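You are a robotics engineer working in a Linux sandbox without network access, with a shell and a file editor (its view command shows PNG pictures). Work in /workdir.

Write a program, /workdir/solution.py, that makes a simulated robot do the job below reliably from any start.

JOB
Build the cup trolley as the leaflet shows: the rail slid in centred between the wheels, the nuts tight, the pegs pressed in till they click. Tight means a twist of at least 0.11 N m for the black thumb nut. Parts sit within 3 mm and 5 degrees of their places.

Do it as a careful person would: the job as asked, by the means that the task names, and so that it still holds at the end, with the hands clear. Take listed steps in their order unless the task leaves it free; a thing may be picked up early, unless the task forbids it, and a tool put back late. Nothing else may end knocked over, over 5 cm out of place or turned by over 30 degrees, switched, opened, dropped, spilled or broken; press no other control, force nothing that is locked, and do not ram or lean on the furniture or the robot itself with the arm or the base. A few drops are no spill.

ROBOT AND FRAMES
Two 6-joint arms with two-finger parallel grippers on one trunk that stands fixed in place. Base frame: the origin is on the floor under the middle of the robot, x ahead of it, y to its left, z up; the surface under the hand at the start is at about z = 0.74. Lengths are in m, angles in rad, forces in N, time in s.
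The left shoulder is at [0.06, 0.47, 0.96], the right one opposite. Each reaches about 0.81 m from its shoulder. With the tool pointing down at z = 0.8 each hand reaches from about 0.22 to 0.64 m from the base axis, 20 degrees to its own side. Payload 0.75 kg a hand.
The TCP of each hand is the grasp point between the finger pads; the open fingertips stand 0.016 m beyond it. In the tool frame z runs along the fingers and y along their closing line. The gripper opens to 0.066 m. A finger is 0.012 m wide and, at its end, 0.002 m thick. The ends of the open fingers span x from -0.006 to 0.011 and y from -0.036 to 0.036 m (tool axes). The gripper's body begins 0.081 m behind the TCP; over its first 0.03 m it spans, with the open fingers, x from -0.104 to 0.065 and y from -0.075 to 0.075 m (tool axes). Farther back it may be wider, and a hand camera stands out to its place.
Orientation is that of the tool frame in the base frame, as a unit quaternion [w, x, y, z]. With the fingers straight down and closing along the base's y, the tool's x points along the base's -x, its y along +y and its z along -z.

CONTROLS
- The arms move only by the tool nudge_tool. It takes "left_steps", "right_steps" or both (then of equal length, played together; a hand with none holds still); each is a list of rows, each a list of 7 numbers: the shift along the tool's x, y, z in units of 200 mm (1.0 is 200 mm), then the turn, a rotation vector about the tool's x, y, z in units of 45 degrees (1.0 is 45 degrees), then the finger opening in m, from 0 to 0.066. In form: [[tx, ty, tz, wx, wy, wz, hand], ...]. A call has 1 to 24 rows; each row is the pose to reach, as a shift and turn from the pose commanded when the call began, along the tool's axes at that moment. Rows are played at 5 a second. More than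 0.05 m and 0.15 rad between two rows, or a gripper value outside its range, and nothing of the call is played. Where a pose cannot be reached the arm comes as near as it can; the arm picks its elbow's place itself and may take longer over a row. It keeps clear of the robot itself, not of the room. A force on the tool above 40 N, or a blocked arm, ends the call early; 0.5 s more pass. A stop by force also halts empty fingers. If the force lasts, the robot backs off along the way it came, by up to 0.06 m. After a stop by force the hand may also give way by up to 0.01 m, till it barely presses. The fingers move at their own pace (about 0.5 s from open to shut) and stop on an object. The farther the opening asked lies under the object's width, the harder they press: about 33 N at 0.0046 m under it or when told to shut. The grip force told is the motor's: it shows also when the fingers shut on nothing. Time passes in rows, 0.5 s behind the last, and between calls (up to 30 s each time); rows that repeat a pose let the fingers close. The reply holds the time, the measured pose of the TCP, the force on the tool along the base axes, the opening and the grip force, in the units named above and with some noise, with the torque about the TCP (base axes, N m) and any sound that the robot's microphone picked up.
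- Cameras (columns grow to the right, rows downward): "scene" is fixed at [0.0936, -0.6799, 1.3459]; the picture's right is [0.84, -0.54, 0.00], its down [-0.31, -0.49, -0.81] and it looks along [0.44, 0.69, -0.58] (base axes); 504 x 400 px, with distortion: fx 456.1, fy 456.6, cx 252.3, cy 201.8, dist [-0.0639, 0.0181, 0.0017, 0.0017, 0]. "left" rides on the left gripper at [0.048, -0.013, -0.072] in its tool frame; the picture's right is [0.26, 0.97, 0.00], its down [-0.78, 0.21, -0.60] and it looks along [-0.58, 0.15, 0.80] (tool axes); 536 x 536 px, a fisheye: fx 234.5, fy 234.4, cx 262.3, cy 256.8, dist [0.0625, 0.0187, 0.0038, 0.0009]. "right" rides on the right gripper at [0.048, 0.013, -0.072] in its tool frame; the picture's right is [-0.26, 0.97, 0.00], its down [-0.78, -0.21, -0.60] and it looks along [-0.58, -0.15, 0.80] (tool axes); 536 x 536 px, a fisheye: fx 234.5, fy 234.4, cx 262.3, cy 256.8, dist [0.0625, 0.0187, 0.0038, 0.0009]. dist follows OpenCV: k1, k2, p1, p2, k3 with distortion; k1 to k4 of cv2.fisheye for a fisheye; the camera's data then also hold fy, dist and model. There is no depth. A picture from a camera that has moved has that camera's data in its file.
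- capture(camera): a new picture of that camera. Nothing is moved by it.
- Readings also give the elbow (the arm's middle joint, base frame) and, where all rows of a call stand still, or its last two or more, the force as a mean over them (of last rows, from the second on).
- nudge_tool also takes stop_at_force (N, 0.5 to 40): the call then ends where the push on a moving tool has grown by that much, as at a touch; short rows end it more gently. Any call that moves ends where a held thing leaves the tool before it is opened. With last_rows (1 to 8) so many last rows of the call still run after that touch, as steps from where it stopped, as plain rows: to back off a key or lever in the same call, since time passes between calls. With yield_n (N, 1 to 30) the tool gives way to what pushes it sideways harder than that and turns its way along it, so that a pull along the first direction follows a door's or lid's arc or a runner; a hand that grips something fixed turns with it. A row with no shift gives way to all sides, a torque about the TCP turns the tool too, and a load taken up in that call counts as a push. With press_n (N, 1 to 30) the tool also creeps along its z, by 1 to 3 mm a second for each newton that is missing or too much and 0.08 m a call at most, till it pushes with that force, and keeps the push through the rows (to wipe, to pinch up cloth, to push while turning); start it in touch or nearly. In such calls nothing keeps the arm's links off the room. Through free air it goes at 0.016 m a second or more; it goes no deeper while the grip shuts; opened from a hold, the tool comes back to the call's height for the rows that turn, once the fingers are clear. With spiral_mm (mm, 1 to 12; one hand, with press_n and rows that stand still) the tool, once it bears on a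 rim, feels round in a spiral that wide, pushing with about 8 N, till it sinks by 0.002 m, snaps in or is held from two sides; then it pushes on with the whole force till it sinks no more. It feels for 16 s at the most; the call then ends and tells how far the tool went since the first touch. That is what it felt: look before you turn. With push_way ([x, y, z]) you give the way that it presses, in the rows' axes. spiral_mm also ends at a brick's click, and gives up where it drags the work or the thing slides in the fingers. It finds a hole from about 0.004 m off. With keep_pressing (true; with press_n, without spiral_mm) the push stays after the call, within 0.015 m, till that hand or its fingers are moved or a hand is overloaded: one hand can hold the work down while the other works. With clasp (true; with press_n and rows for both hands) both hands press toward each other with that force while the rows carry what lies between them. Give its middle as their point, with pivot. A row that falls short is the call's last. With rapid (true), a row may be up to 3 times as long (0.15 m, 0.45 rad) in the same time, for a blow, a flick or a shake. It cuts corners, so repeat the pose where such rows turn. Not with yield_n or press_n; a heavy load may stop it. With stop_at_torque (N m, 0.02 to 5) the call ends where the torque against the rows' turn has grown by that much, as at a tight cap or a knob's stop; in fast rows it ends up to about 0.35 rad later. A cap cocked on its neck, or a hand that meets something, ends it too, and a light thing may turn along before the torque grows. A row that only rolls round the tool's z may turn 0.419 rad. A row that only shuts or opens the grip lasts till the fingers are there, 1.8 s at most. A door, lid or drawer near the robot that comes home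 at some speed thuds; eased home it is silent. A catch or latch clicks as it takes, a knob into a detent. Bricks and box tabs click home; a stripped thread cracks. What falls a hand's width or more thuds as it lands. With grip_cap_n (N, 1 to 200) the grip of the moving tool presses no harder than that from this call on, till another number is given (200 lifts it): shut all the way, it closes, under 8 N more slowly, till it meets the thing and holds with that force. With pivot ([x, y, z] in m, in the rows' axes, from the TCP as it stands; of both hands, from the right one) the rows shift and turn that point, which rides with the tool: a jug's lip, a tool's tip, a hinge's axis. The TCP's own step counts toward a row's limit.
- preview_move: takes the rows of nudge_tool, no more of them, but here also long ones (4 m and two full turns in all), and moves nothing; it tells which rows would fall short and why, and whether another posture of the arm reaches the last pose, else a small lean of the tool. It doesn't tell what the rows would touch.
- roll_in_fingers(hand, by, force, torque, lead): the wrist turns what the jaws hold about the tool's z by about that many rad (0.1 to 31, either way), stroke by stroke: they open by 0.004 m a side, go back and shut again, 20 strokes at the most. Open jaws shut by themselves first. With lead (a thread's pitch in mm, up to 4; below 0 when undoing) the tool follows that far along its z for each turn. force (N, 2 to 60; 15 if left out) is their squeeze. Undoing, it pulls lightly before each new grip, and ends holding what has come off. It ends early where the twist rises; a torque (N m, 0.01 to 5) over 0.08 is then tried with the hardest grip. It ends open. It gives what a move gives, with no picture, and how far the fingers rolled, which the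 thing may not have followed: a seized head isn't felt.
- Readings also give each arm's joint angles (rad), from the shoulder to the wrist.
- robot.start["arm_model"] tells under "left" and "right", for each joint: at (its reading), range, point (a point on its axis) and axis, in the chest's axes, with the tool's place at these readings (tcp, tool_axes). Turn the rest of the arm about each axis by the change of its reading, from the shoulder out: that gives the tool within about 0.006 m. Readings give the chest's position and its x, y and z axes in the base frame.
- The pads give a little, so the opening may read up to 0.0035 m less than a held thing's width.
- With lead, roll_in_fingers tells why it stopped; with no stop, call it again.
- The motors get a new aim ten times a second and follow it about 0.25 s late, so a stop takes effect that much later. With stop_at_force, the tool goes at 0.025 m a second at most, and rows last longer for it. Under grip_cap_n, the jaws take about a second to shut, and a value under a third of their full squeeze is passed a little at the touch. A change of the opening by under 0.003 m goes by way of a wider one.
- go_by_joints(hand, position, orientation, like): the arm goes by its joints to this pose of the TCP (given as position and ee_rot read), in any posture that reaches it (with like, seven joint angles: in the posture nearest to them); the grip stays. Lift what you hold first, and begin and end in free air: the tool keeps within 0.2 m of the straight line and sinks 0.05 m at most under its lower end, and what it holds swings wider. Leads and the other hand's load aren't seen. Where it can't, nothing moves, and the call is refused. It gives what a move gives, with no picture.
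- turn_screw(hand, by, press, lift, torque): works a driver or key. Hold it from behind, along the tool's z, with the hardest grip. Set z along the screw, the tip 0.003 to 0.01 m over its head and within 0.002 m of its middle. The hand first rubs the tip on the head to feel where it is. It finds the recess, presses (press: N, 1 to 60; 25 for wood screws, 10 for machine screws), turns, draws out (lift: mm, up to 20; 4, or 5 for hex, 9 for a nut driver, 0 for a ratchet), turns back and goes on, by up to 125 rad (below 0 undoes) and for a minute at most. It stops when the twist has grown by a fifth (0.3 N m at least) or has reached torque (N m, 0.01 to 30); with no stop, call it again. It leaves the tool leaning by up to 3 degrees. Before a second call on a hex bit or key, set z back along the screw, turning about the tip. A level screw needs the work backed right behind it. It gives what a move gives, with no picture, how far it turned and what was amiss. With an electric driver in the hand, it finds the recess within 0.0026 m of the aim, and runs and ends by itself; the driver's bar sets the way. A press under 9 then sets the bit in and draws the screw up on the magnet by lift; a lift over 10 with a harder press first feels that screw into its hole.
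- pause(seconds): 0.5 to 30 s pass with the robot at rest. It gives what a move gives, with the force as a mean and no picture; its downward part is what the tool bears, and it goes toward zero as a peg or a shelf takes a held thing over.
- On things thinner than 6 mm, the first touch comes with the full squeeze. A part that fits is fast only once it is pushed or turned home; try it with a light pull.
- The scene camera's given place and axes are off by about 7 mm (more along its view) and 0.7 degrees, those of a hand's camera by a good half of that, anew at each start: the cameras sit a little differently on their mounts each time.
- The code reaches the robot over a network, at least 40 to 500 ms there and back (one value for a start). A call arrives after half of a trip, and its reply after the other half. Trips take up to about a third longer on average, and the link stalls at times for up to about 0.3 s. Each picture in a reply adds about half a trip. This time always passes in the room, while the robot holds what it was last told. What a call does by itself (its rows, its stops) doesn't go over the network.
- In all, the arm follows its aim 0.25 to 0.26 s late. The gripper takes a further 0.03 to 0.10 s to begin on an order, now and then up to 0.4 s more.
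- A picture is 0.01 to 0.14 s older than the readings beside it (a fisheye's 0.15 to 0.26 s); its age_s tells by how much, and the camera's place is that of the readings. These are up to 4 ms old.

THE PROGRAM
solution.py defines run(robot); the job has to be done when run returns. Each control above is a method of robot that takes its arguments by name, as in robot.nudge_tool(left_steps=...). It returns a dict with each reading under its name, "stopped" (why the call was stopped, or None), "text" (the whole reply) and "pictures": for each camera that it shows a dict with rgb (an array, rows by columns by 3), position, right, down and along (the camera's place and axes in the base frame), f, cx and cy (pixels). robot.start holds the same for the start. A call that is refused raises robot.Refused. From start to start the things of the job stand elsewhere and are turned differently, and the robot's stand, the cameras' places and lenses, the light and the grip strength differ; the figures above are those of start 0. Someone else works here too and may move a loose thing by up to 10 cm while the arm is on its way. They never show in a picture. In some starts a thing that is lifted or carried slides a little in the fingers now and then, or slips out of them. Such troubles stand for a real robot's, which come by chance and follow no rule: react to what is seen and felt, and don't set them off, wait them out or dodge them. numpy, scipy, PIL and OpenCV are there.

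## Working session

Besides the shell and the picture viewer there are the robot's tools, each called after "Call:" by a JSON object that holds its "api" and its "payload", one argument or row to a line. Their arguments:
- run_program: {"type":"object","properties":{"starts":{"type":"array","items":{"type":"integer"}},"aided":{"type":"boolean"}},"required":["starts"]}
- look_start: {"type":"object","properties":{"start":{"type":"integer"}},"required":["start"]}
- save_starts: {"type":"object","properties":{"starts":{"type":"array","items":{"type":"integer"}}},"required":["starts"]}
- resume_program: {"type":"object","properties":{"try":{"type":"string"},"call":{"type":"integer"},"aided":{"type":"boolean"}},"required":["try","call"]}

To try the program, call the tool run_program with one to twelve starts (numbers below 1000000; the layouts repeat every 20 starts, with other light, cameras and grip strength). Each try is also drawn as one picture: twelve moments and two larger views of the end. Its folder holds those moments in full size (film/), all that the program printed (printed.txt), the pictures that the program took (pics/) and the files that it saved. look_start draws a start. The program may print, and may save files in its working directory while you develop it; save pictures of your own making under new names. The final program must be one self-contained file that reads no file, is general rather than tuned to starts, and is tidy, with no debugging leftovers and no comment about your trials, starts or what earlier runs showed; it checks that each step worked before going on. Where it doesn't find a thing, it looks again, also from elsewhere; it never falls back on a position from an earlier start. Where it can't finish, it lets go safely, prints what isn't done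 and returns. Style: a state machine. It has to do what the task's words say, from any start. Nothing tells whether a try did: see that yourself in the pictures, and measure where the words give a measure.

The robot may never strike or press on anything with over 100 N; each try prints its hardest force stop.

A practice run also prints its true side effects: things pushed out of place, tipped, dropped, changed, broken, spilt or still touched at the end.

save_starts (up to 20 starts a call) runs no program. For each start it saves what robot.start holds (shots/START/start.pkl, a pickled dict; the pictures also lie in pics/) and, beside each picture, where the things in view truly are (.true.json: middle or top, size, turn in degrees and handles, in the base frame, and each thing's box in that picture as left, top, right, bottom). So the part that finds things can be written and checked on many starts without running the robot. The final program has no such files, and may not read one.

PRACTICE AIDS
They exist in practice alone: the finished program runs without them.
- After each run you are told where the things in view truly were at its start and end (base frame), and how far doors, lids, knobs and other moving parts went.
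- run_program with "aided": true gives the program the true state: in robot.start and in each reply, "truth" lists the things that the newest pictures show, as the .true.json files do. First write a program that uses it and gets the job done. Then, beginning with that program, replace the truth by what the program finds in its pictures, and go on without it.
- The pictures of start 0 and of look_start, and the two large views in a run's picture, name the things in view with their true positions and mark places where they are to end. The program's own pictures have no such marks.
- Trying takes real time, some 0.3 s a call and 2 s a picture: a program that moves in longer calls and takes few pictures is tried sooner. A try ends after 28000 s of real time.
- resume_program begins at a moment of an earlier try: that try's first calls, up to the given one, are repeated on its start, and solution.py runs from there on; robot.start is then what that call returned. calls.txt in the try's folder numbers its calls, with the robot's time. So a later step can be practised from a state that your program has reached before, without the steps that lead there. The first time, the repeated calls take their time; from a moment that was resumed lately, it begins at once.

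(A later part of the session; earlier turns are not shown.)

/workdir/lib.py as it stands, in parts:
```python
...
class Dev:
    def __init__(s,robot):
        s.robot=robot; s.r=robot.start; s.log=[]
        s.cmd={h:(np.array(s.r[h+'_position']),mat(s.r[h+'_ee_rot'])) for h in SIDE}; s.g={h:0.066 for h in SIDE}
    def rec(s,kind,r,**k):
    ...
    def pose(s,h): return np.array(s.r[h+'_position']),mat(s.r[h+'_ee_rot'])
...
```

View /workdir/v/a.png

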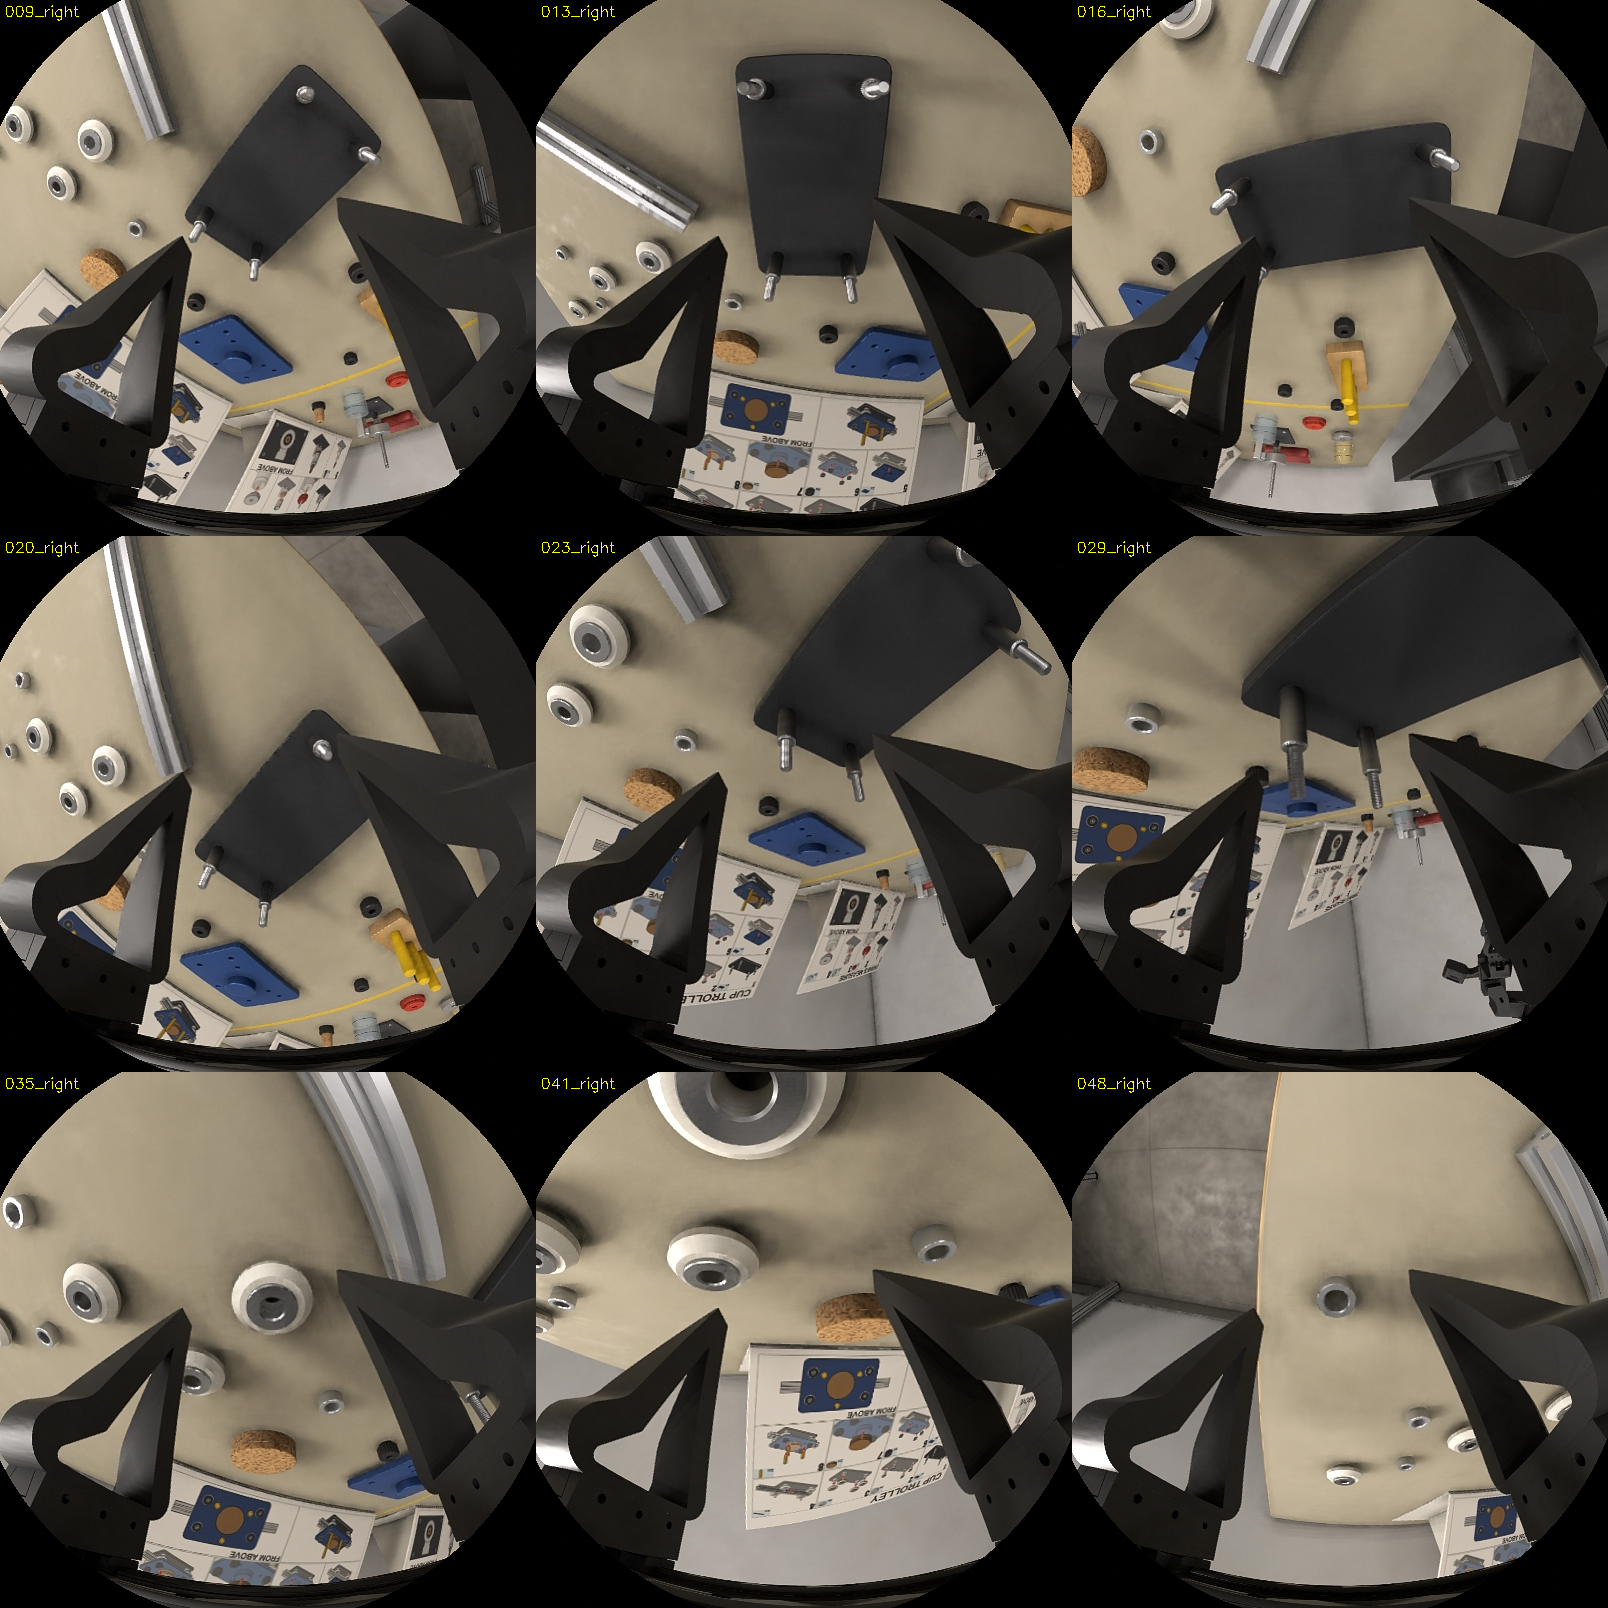

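View /workdir/v/b.png

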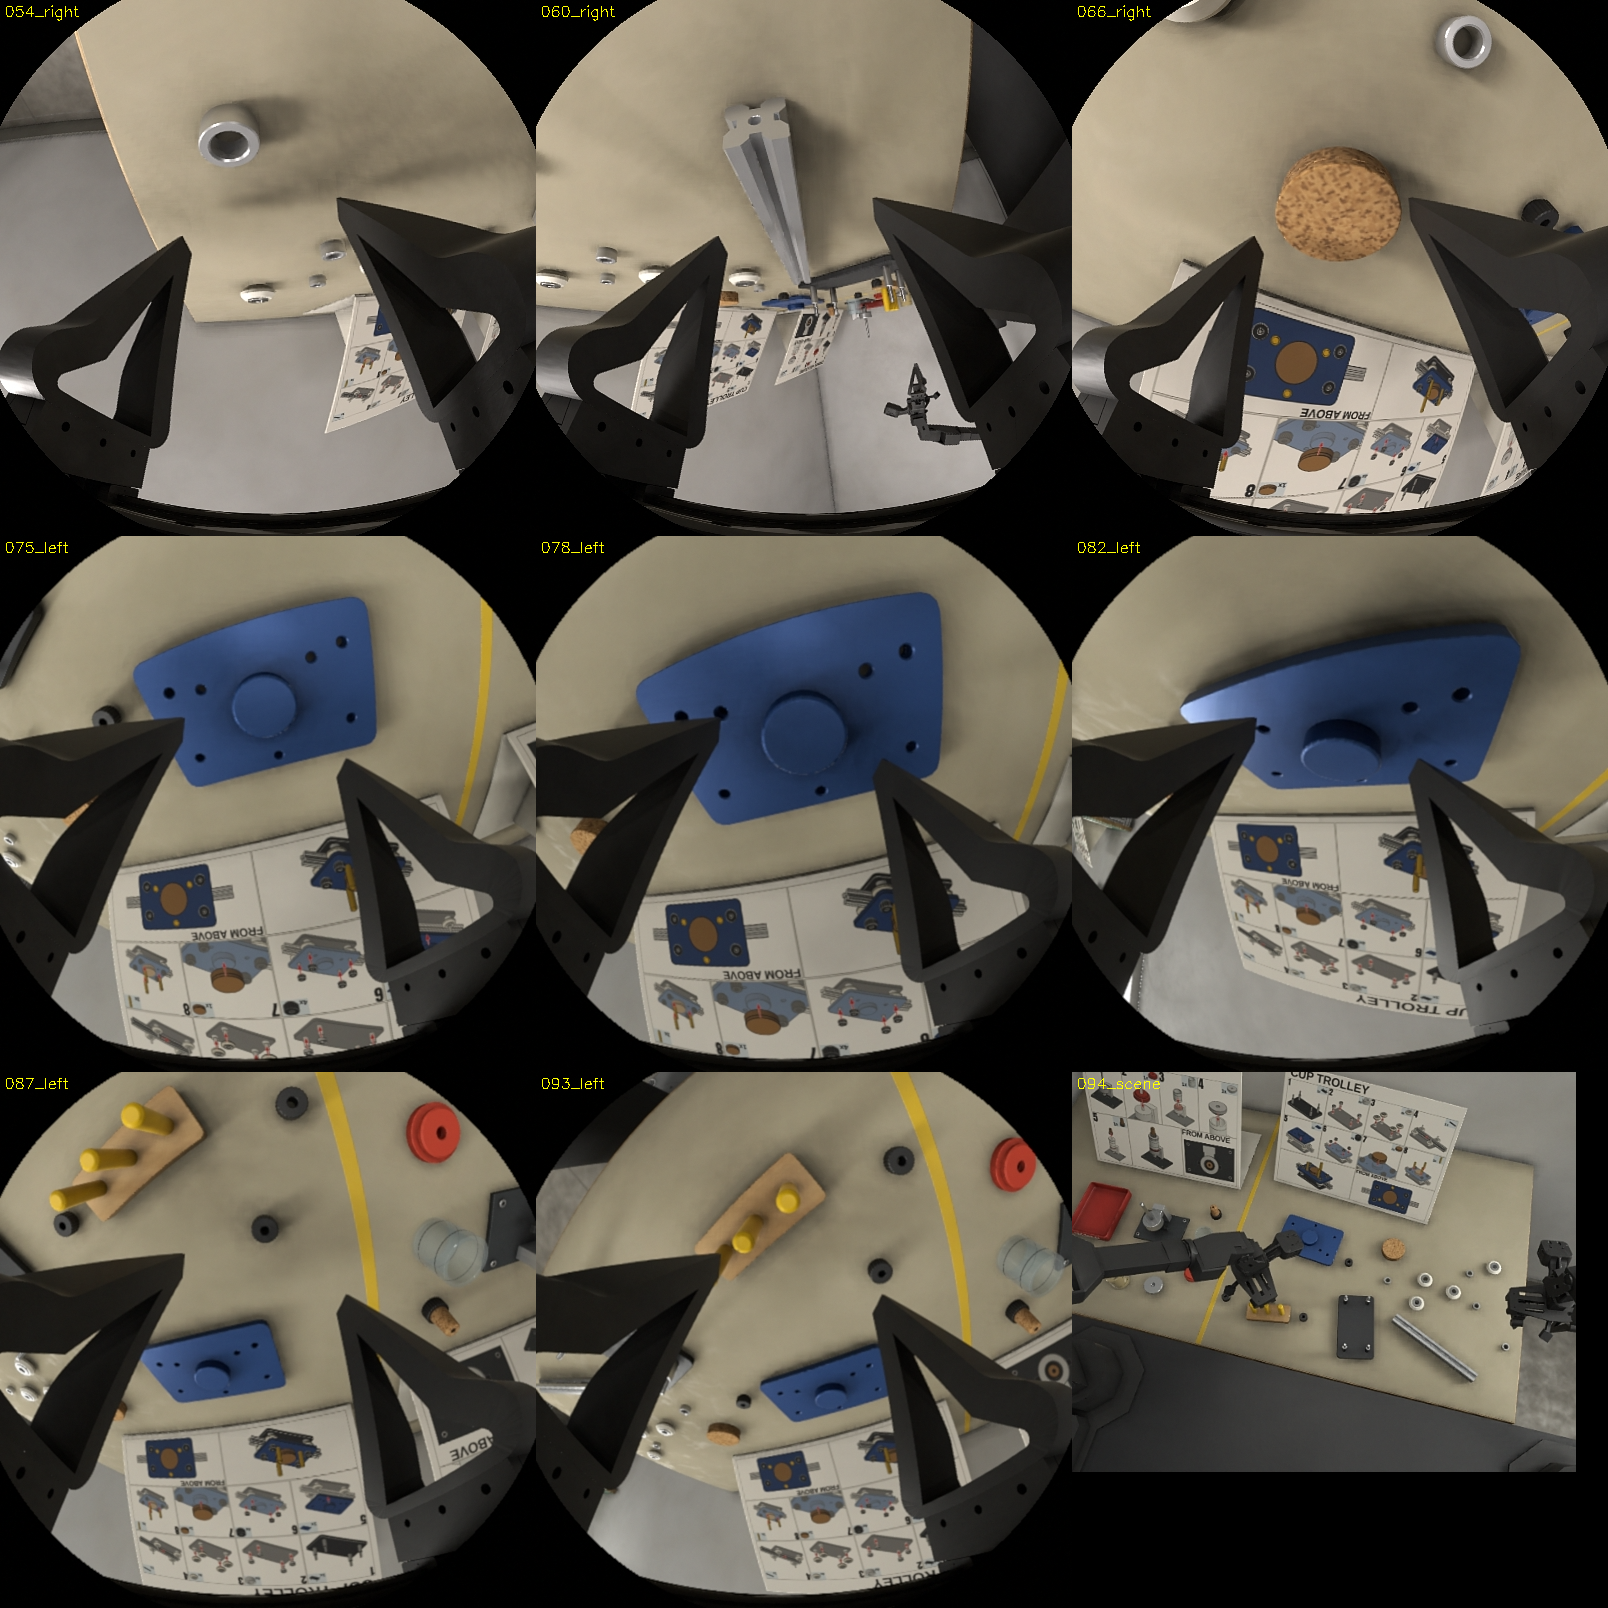

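```bash
cd /workdir; cat > vis.py <<'E'
import cv2
import numpy as np
from scipy.spatial.transform import Rotation

MM = 1e-3
DEG = np.pi / 180
UP = np.array([0.0, 0.0, 1.0])


def spin(v):
    return cv2.Rodrigues(np.asarray(v, float))[0]


def turn_of(R):
    return Rotation.from_matrix(R).as_rotvec()


def rot_z(a):
    return spin([0, 0, a])


def rot_y(a):
    return spin([0, a, 0])


def frame(p=(0, 0, 0), R=None):
    T = np.eye(4)
    T[:3, 3] = p
    if R is not None:
        T[:3, :3] = R
    return T


def inv(T):
    return frame(-T[:3, :3].T @ T[:3, 3], T[:3, :3].T)


def apply(T, P):
    return np.asarray(P) @ T[:3, :3].T + T[:3, 3]


def unit(v):
    return v / np.maximum(np.linalg.norm(v, axis=-1, keepdims=True), 1e-12)


class Round:
    """A turned body: (radius, height) pairs from the bottom up, in mm."""

    def __init__(self, profile, at=(0, 0), rims=(), seen=True):
        self.profile = np.array(profile, float) * MM
        self.at = np.array([at[0], at[1], 0.0]) * MM
        self.rims = np.array(rims, float).reshape(-1, 2) * MM
        self.seen = seen

    def ring(self, r, z, step):
        a = np.linspace(0, 2 * np.pi, max(12, int(2 * np.pi * r / step)), endpoint=False)
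        out = np.c_[np.cos(a), np.sin(a), 0 * a]
        return self.at + r * out + z * UP, np.cross(UP, out), out

    def edges(self, eye, step):
        found = [self.ring(r, z, step)[:2] for r, z in self.rims]
        if not len(self.profile) or not self.seen:
            return found
        chain = np.r_[[[0, self.profile[0, 1]]], self.profile, [[0, self.profile[-1, 1]]]]
        way = unit(np.diff(chain, axis=0))
        for k, (r, z) in enumerate(self.profile):
            P, T, out = self.ring(r, z, step)
            front = [np.sum((w[1] * out - w[0] * UP) * (eye - P), 1) > 0 for w in way[k:k + 2]]
            keep = front[0] != front[1]
            found.append((P[keep], T[keep]))
        e = eye - self.at
        for (r0, z0), (r1, z1) in zip(self.profile, self.profile[1:]):
            c = (r0 + (r1 - r0) * (e[2] - z0) / max(z1 - z0, 1e-9)) / max(np.hypot(e[0], e[1]), 1e-9)
            n = int(np.hypot(r1 - r0, z1 - z0) / step)
            if abs(c) < 1 and n:
                for a in np.arctan2(e[1], e[0]) + np.array([1, -1]) * np.arccos(c):
                    out = np.array([np.cos(a), np.sin(a), 0])
                    p, q = self.at + r0 * out + z0 * UP, self.at + r1 * out + z1 * UP
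                    found.append(segment(p, q, n))
        return found

    def hides(self, P, D):
        hit = np.zeros(len(P), bool)
        Q = (P - self.at)[:, :2]
        nearest = -np.sum(Q * D[:, :2], 1) / np.maximum(np.sum(D[:, :2] ** 2, 1), 1e-12)
        for (r0, z0), (r1, z1) in zip(self.profile, self.profile[1:]):
            if z1 - z0 < 2 * SKIN:
                continue
            t0, t1 = between(P[:, 2], D[:, 2], z0 + SKIN, z1 - SKIN)
            t0, t1 = np.maximum(t0, 0), np.minimum(t1, 1)
            for t in (t0, t1, np.clip(nearest, t0, np.maximum(t0, t1))):
                r = r0 + (r1 - r0) * (P[:, 2] + t * D[:, 2] - z0) / (z1 - z0)
                hit |= (t0 < t1) & (np.linalg.norm(Q + t[:, None] * D[:, :2], axis=1) < r - SKIN)
        return hit


class Slab:
    """A plate with rounded corners, in mm."""

    def __init__(self, length, width, corner, bottom, top, seen=True):
        self.half = np.array([length, width]) * MM / 2
        self.corner, self.z = corner * MM, (bottom * MM, top * MM)
        self.seen = seen

    def edges(self, eye, step):
        if not self.seen:
            return []
        inner = self.half - self.corner
        P, out = [], []
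        for k, (sx, sy) in enumerate(((1, 1), (-1, 1), (-1, -1), (1, -1))):
            n = int(self.corner * np.pi / 2 / step)
            a = (k + (np.arange(n) + 0.5) / max(n, 1)) * np.pi / 2
            arc = np.c_[np.cos(a), np.sin(a)]
            side = np.array([-np.sin(k * np.pi / 2), np.cos(k * np.pi / 2)])
            p, q = inner * (sx, sy), inner * ((-sx, sy) if k % 2 == 0 else (sx, -sy))
            line = segment(p, q, int(np.linalg.norm(q - p) / step))[0]
            P += [p + self.corner * arc, line + self.corner * side]
            out += [arc, np.tile(side, (len(line), 1))]
        P, out = np.vstack(P), np.vstack(out)
        front = np.sum(out * (eye[:2] - P), 1) > 0
        T = np.c_[-out[:, 1], out[:, 0], 0 * front]
        found = []
        for z, face in ((self.z[0], eye[2] < self.z[0]), (self.z[1], eye[2] > self.z[1])):
            keep = front != face
            found.append((np.c_[P[keep], np.full(keep.sum(), z)], T[keep]))
        return found

    def hides(self, P, D):
        hit = np.zeros(len(P), bool)
        for cut in ((self.corner * 0.6, 0), (0, self.corner * 0.6)):
            high = np.r_[self.half - cut, self.z[1]] - SKIN
            low = np.r_[cut - self.half, self.z[0]] + SKIN
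            t0, t1 = between(P, D, low, high)
            hit |= np.maximum(t0.max(1), 0) < np.minimum(t1.min(1), 1)
        return hit


SKIN = 0.2 * MM


def segment(p, q, n):
    s = (np.arange(n)[:, None] + 0.5) / max(n, 1)
    return p + s * (q - p), np.tile(unit(q - p), (n, 1))


def between(p, d, low, high):
    d = np.where(np.abs(d) < 1e-9, 1e-9, d)
    a, b = (low - p) / d, (high - p) / d
    return np.minimum(a, b), np.maximum(a, b)


def hidden(shape, P, eye):
    return np.any([body.hides(P, eye - P) for body in shape], axis=0)


def contour(shape, eye, step):
    """The edges of a shape that an eye sees, as points and tangents in the shape's frame."""
    found = [e for body in shape for e in body.edges(eye, step)]
    P, T = (np.vstack([e[k] for e in found]) for k in (0, 1))
    keep = ~hidden(shape, P, eye)
    return P[keep], T[keep]


class View:
    """A picture with its lens and its pose."""

    def __init__(self, picture):
        self.rgb = np.asarray(picture["rgb"])[..., :3].astype(np.float32)
        self.fisheye = picture.get("model") == "fisheye"
        self.focal = np.array([picture["f"], picture.get("fy", picture["f"])])
        self.centre = np.array([picture["cx"], picture["cy"]])
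        self.dist = np.array(picture.get("dist", np.zeros(5)), float)
        axes = np.array([picture["right"], picture["down"], picture["along"]]).T
        self.told = frame(picture["position"], Rotation.from_matrix(axes).as_matrix())
        self.pose = self.told.copy()
        smooth = cv2.GaussianBlur(self.rgb, (0, 0), 0.6)
        self.slope = [cv2.Scharr(smooth, cv2.CV_32F, *d) / 32 for d in ((1, 0), (0, 1))]
        self.clear = np.ones(self.rgb.shape[:2], np.uint8)

    def lens(self, C):
        """Pixels of points given in the camera's frame."""
        k = self.dist
        if self.fisheye:
            r = np.maximum(np.hypot(C[..., 0], C[..., 1]), 1e-12)
            a = np.arctan2(r, C[..., 2])
            b = np.minimum(a * a, 2.5)
            xy = C[..., :2] * (a * (1 + b * (k[0] + b * (k[1] + b * (k[2] + b * k[3])))) / r)[..., None]
        else:
            x, y = np.moveaxis(C[..., :2] / np.maximum(C[..., 2:], 1e-3), -1, 0)
            b = np.minimum(x * x + y * y, 1.5)
            g = 1 + b * (k[0] + b * (k[1] + b * k[4]))
            xy = np.stack([x * g + 2 * k[2] * x * y + k[3] * (b + 2 * x * x),
                           y * g + 2 * k[3] * x * y + k[2] * (b + 2 * y * y)], -1)
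        return xy * self.focal + self.centre

    def pixels(self, P):
        return self.lens(apply(inv(self.pose), P))

    def rays(self, px):
        """Unit directions of pixels in the camera's frame."""
        aim = (np.asarray(px, float) - self.centre) / self.focal
        xy = aim.copy()
        for _ in range(12):
            a = np.maximum(np.linalg.norm(xy, axis=-1, keepdims=True), 1e-9)
            C = np.concatenate([xy * np.sin(a) / a, np.cos(a)] if self.fisheye else [xy, a * 0 + 1], -1)
            xy = xy + 0.7 * (aim - (self.lens(C) - self.centre) / self.focal)
        return unit(C)

    def on_level(self, px, z):
        D = self.rays(px) @ self.pose[:3, :3].T
        return self.pose[:3, 3] + D * ((z - self.pose[2, 3]) / np.minimum(D[..., 2:], -1e-3))

    def sample(self, image, px):
        flat = np.asarray(px, np.float32).reshape(-1, 2)
        flat = np.r_[flat, np.zeros((-len(flat) % 1000 or (0 if len(flat) else 1000), 2), np.float32)]
        out = cv2.remap(image, flat.reshape(-1, 1000, 2), None, cv2.INTER_LINEAR)
        shape = np.shape(px)[:-1]
        return out.reshape((-1,) + image.shape[2:])[:int(np.prod(shape))].reshape(shape + image.shape[2:])

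    def contrast(self, px, normal):
        """How fast the colour changes across an edge."""
        g = self.sample(self.slope[0], px) * normal[..., :1] + self.sample(self.slope[1], px) * normal[..., 1:]
        return np.sqrt(np.mean(g * g, -1))

    def outline(self, shape, pose, gap=2.0):
        """A shape's visible edge points (own frame), their pixels and their normals there."""
        seen = inv(self.pose) @ pose
        step = gap * np.linalg.norm(seen[:3, 3]) / self.focal[0]
        P, T = contour(shape, inv(seen)[:3, 3], step)
        px = self.lens(apply(seen, P))
        along = unit(self.lens(apply(seen, P + 1e-4 * T)) - px)
        keep = self.sample(self.clear, px) > 0
        return P[keep], px[keep], np.c_[-along[:, 1], along[:, 0]][keep]

    def edge_offsets(self, px, normal, reach):
        """How far along its normal each point finds an edge, and how strong that is."""
        s = np.arange(-reach - 0.5, reach + 0.51, 0.5)
        c = self.contrast(px[:, None] + s[:, None] * normal[:, None], normal[:, None])
        peak = (c[:, 1:-1] >= c[:, :-2]) & (c[:, 1:-1] >= c[:, 2:])
        k = 1 + np.argmax(peak * c[:, 1:-1] * np.exp(-(s[1:-1] / reach) ** 2), 1)
        a, b, d = (c[np.arange(len(c)), k + i] for i in (-1, 0, 1))
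        return s[k] + 0.25 * (a - d) / np.minimum(a - 2 * b + d, -1e-6), b * peak.any(1)
E
cat > tools/dv.py <<'E'
import sys; sys.path.insert(0,'/workdir')
import pickle, numpy as np, cv2
from vis import *
import lib
def caps(run):
    return [e for e in pickle.load(open(f'/workdir/runs/{run}/log.pkl','rb')) if e['kind']=='cap']
def crop(v,c,half,sc,pts=(),gain=1.0,gamma=1.0):
    M=np.array([[sc,0,-(c[0]-half)*sc],[0,sc,-(c[1]-half)*sc]],float)
    im=cv2.warpAffine(v.rgb[...,::-1].copy(),M,(int(2*half*sc),)*2,flags=cv2.INTER_CUBIC)
    im=(np.clip(im*gain/255,0,1)**gamma*255).astype(np.uint8).copy()
    cols=[(0,0,255),(0,255,0),(255,0,255),(255,255,0)]
    for k,P in enumerate(pts):
        for p in np.reshape(P,(-1,2)):
            q=M@[p[0],p[1],1]
            if abs(q).max()<5000: cv2.circle(im,(int(round(q[0]*8)),int(round(q[1]*8))),8 if sc>2.5 else 4,cols[k%4],-1,cv2.LINE_AA,3)
    return im
def grid(ims,cols,out):
    H=max(i.shape[0] for i in ims);W=max(i.shape[1] for i in ims); rows=(len(ims)+cols-1)//cols
    M=np.zeros((rows*H,cols*W,3),np.uint8)
    for k,i in enumerate(ims): M[k//cols*H:k//cols*H+i.shape[0],k%cols*W:k%cols*W+i.shape[1]]=i
    cv2.imwrite(out,M)
def virt(v,P,fov,n=500,up=UP):
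    # pinhole view towards world point P
    z=unit(np.asarray(P)-v.pose[:3,3]); x=unit(np.cross(z,up)); y=np.cross(z,x)
    g=np.linspace(-1,1,n)*np.tan(fov/2); X,Y=np.meshgrid(g,g)
    D=z+X[...,None]*x+Y[...,None]*y
    px=v.pixels(v.pose[:3,3]+D).astype(np.float32)
    return np.clip(cv2.remap(v.rgb[...,::-1].copy(),px,None,cv2.INTER_CUBIC),0,255).astype(np.uint8)
E
python3 - <<'E'
import sys; sys.path.insert(0,'/workdir/tools')
from dv import *
C=caps('005_start18'); V=[View(c['pic']) for c in C]
ims=[crop(V[5],(225,205),70,3.8,gamma=0.7),crop(V[7],(178,188),55,4.8),crop(V[9],(228,135),45,5.9),crop(V[10],(222,125),45,5.9),crop(V[7],(210,40),110,2.4),crop(V[1],(335,88),35,7.5,gamma=0.6)]
grid([cv2.rotate(i,cv2.ROTATE_180) for i in ims],3,'/workdir/v/a.png')
E
```

```text
(no output)
```

View /workdir/v/a.png

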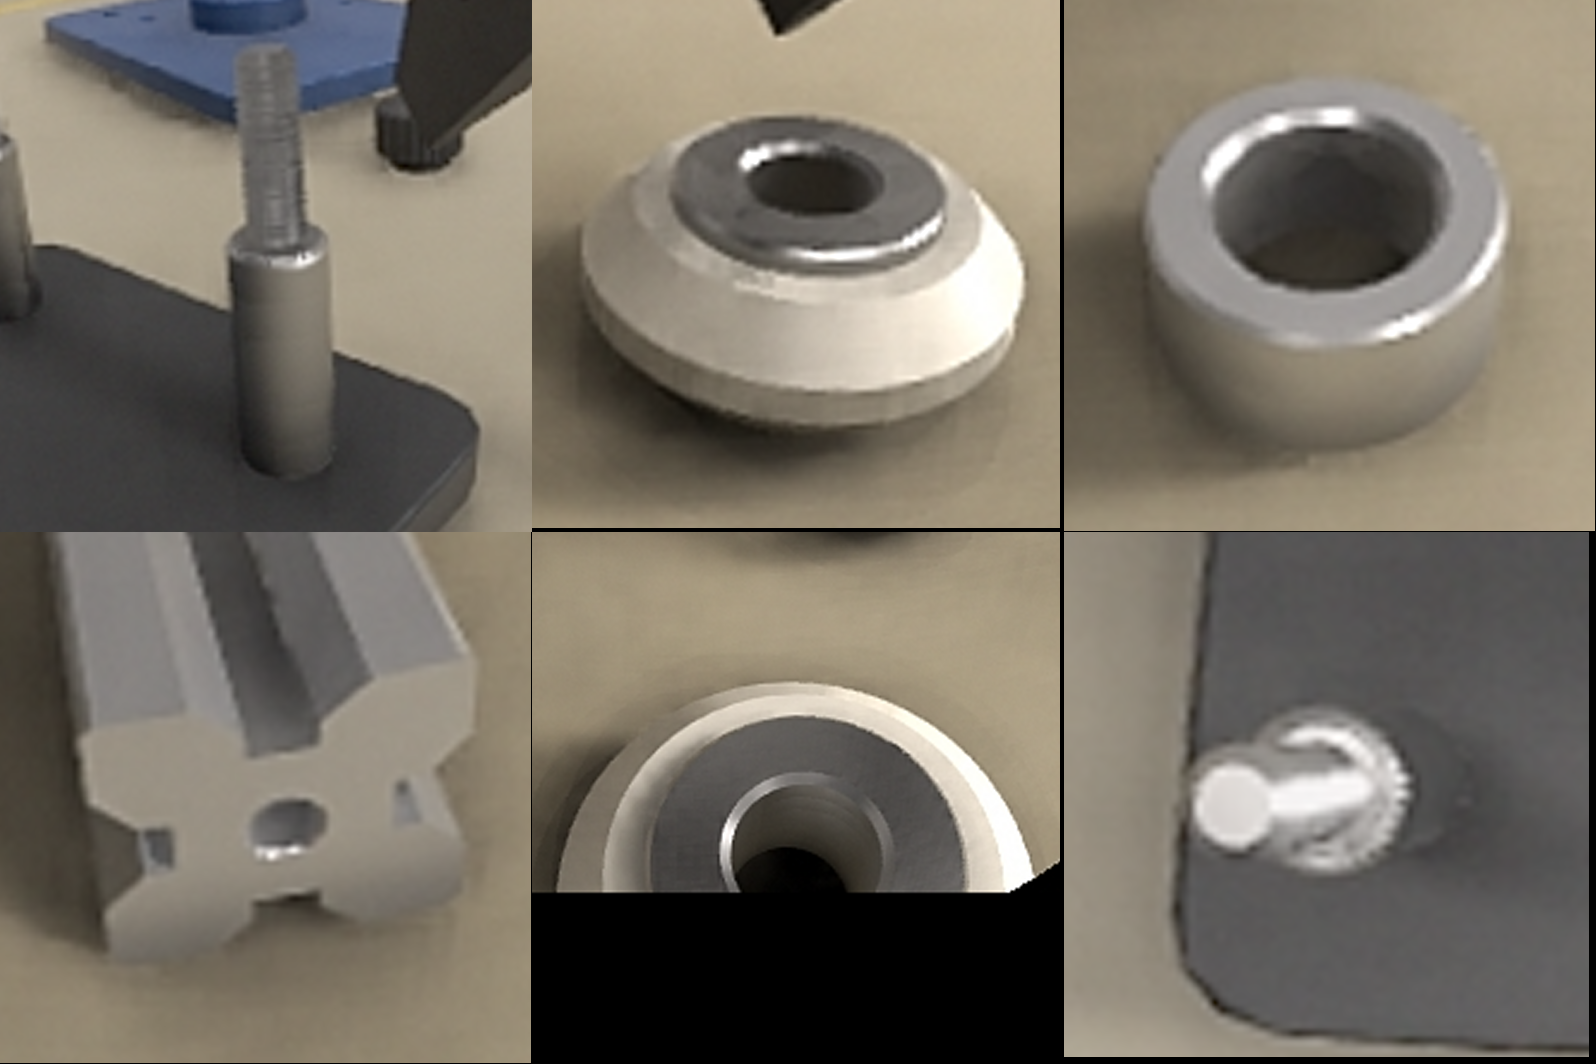

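```bash
cd /workdir; cat > tools/ba.py <<'E'
import sys; sys.path.insert(0,'/workdir/tools')
from dv import *
from scipy.optimize import least_squares
def plate(g):
    S=[Slab(g['pl'],g['pw'],g['pc'],0,g['pt'])]
    for sx in (1,-1):
        for sy in (1,-1):
            at=(sx*g['sx'],sy*g['sy'])
            S+=[Round([(g['ar'],g['pt']),(g['ar'],g['ah']-0.7),(g['ar']-.7,g['ah'])],at),Round([(g['tr'],g['ah']),(g['tr'],g['th']-.7),(g['tr']-.7,g['th'])],at)]
    return S
def deck(g):
    S=[Slab(g['dl'],g['dw'],g['dc'],0,g['dt']),Round([(g['br'],g['dt']),(g['br'],g['bh']-1),(g['br']-1,g['bh'])])]
    for sx in (1,-1):
        for sy in (1,-1): S.append(Round([],(sx*g['hx'],sy*g['hy']),[(g['hr'],g['dt'])]))
    for at in ((0,g['p0']),(g['p1x'],g['p1y']),(-g['p1x'],g['p1y'])): S.append(Round([],at,[(g['pr'],g['dt'])]))
    return S
def wheel(g): return [Round([(10.5,0),(10.5,1),(g['wr2'],1),(g['wr'],8-g['wf']),(g['wr'],8+g['wf']),(g['wr2'],g['wz'])]),Round([(g['hub'],g['wz']),(g['hub'],16)],rims=[(g['wb'],15.7)])]
def spacer(g): return [Round([(g['sr'],0),(g['sr'],9)],rims=[(g['sb'],8.7)])]
def nut(g): return [Round([(g['nr']-1,0),(g['nr'],1),(g['nr'],13),(g['nr']-1,14)])]
def cork(g): return [Round([(g['cr'],0),(g['cr'],g['ch'])])]
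def rail(g): return [Slab(220,20,0.01,0,20)]
G=dict(pl=150,pw=84,pc=8,pt=8,sx=55,sy=25.5,ar=5,ah=34,tr=3,th=56,dl=150,dw=102,dc=8,dt=10,br=20,bh=24,hx=55,hy=25.5,hr=3.7,p0=41,p1x=36,p1y=-20.5,pr=3.7,wr=18,wr2=13.5,wf=1.5,wz=14.5,hub=10.5,wb=5.3,sr=8.5,sb=5.5,nr=10,cr=28,ch=17)
MK={'black axle plate':plate,'blue trolley deck':deck,'white rail wheel':wheel,'aluminium spacer':spacer,'black thumb nut':nut,'cork cup pad':cork,'slotted aluminium rail':rail}
def fingermask(v,h,op=0.066):
    m=np.zeros((536,536),np.uint8); cv2.circle(m,(int(v.centre[0]),int(v.centre[1])),290,1,-1); m[:3]=0; m[:,:3]=0; m[:,-3:]=0; m[490:]=0
    polys=[[(188,222),(198,255),(175,450),(140,536),(0,536),(0,310),(60,295)],[(330,185),(536,200),(536,536),(460,500),(415,410),(330,225)]]
    if h=='left': polys=[[(190,175),(190,205),(85,430),(60,536),(0,536),(0,195)],[(345,215),(480,280),(536,290),(536,536),(390,536),(365,440),(330,245)]]
    for p in polys: cv2.fillPoly(m,[np.array(p)],0)
    v.clear=m
def things(truth):
    return [(t['name'],frame([t['centre'][0],t['centre'][1],0.74],rot_z(t['yaw']*DEG))) for t in truth if t['name'] in MK]
def coarse(v,objs,g):
    O=[v.outline(MK[n](g),T,4)+(T,) for n,T in objs if 'rail' not in n.split()[-1]]
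    P=np.vstack([apply(o[3],o[0]) for o in O]); N=np.vstack([o[2] for o in O])
    for span,n in ((7,15),(1.0,5)):
        C=apply(inv(v.pose),P); best=(-1,None)
        for a in np.linspace(-span,span,n):
          for b in np.linspace(-span,span,n):
            for c in np.linspace(-span/2,span/2,5):
                R=spin(np.array([a,b,c])*DEG); px=v.lens(C@R)
                sc=np.sum(np.sqrt(v.contrast(px,N))*(v.sample(v.clear,px)>0))
                if sc>best[0]: best=(sc,R)
        v.pose=v.pose@frame(R=best[1])
def measure(v,objs,g,reach):
    M=[]
    for k,(n,T) in enumerate(objs):
        if n.endswith('rail'): continue
        P,px,N=v.outline(MK[n](g),T,3)
        if len(P)<6: continue
        d,s=v.edge_offsets(px,N,reach); ok=s>3
        M.append((k,P[ok],px[ok]+d[ok,None]*N[ok],N[ok],np.minimum(s[ok]/10,1)))
    return M
def camfit(v,objs,g,reaches=(8,6,4,3,2)):
    for reach in reaches:
        M=measure(v,objs,g,reach)
        P=np.vstack([apply(objs[m[0]][1],m[1]) for m in M]); Q,N,W=(np.concatenate([m[i] for m in M]) for i in (2,3,4))
        def f(x): return W*np.sum((v.lens(apply(inv(v.pose@frame(x[:3],spin(x[3:]))),P))-Q)*N,1)
        s=least_squares(f,np.zeros(6),loss='cauchy',f_scale=reach/4,x_scale=[.001]*3+[.01]*3); x=s.x
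        v.pose=v.pose@frame(x[:3],spin(x[3:]))
    return np.median(np.abs(s.fun))
if __name__=='__main__':
    C=caps('005_start18')[:-1]; V=[View(c['pic']) for c in C]
    objs=things(C[0]['truth']); 
    for c in C:
        for n,T in things(c['truth']):
            if not any(np.linalg.norm(T[:2,3]-t[:2,3])<0.005 for m,t in objs): objs.append((n,T))
    print(len(objs)); ims=[]
    for c,v in zip(C,V):
        fingermask(v,c['cam']); coarse(v,objs,G); e=camfit(v,objs,G)
        print(c['tag'],round(e,2),np.round((v.pose[:3,3]-v.told[:3,3])*1e3,1),np.round(turn_of(v.pose[:3,:3]@v.told[:3,:3].T)/DEG,2))
        ims.append(crop(v,(268,268),268,1,[v.outline(MK[n](G),T,3)[1] for n,T in objs]))
    pickle.dump(([v.pose for v in V],objs),open('/workdir/v/ba.pkl','wb'))
    grid([ims[i] for i in (0,1,4,5,6,12)],3,'/workdir/v/a.png')
E
time python3 tools/ba.py
```

```text
16
plate 0.48 [ 3.  -2.6 -6.3] [-3.44 -1.69  6.09]
plate 0.45 [-2.2 -3.2  1.9] [-2.74  0.19  5.28]
plate 0.53 [ 4.1 -1.9 -5.5] [-3.01 -1.62  6.18]
plate 0.52 [ 2.2 -3.9 -4.6] [-2.76 -0.69  6.01]
plate 0.59 [ 1.5 -0.8 -3.5] [-4.38 -1.58  6.16]
stud 0.61 [ 3.2  1.9 -2.7] [-4.57 -0.25  7.13]
wheel 0.5 [ 0.9 -1.4 -1.6] [-4.37 -0.45  5.76]
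wheel 0.65 [-0.6 -0.1 -1.5] [-1.14 -4.36  0.47]
spacer 0.42 [-0.4 -3.5 28.9] [-1.37  7.4   7.08]
spacer 0.52 [-3.   5.   7.5] [-5.28  3.05  6.05]
railend 0.66 [ 1.3  3.7 -9.3] [ 1.28 -2.52  7.42]
cork 0.29 [ 1.6  0.8 -2.2] [-5.04 -0.01  4.  ]
deck 0.3 [ 2.3 -7.7 -8.6] [ 0.47 -3.25 -0.29]
deck 0.23 [ 1.7 -8.4 -9.2] [ 0.76 -3.46 -0.41]
deck 0.3 [-5.6 -6.9 -8.9] [-1.11 -5.28 -2.11]
nut 0.48 [ 2.9 -4.9 -8.3] [ 0.23 -2.82 -0.98]
pegs 0.38 [ -0.3  -6.8 -12.6] [-0.14 -3.73 -1.26]
real	0m5.080s
user	0m4.926s
sys	0m0.323s
```

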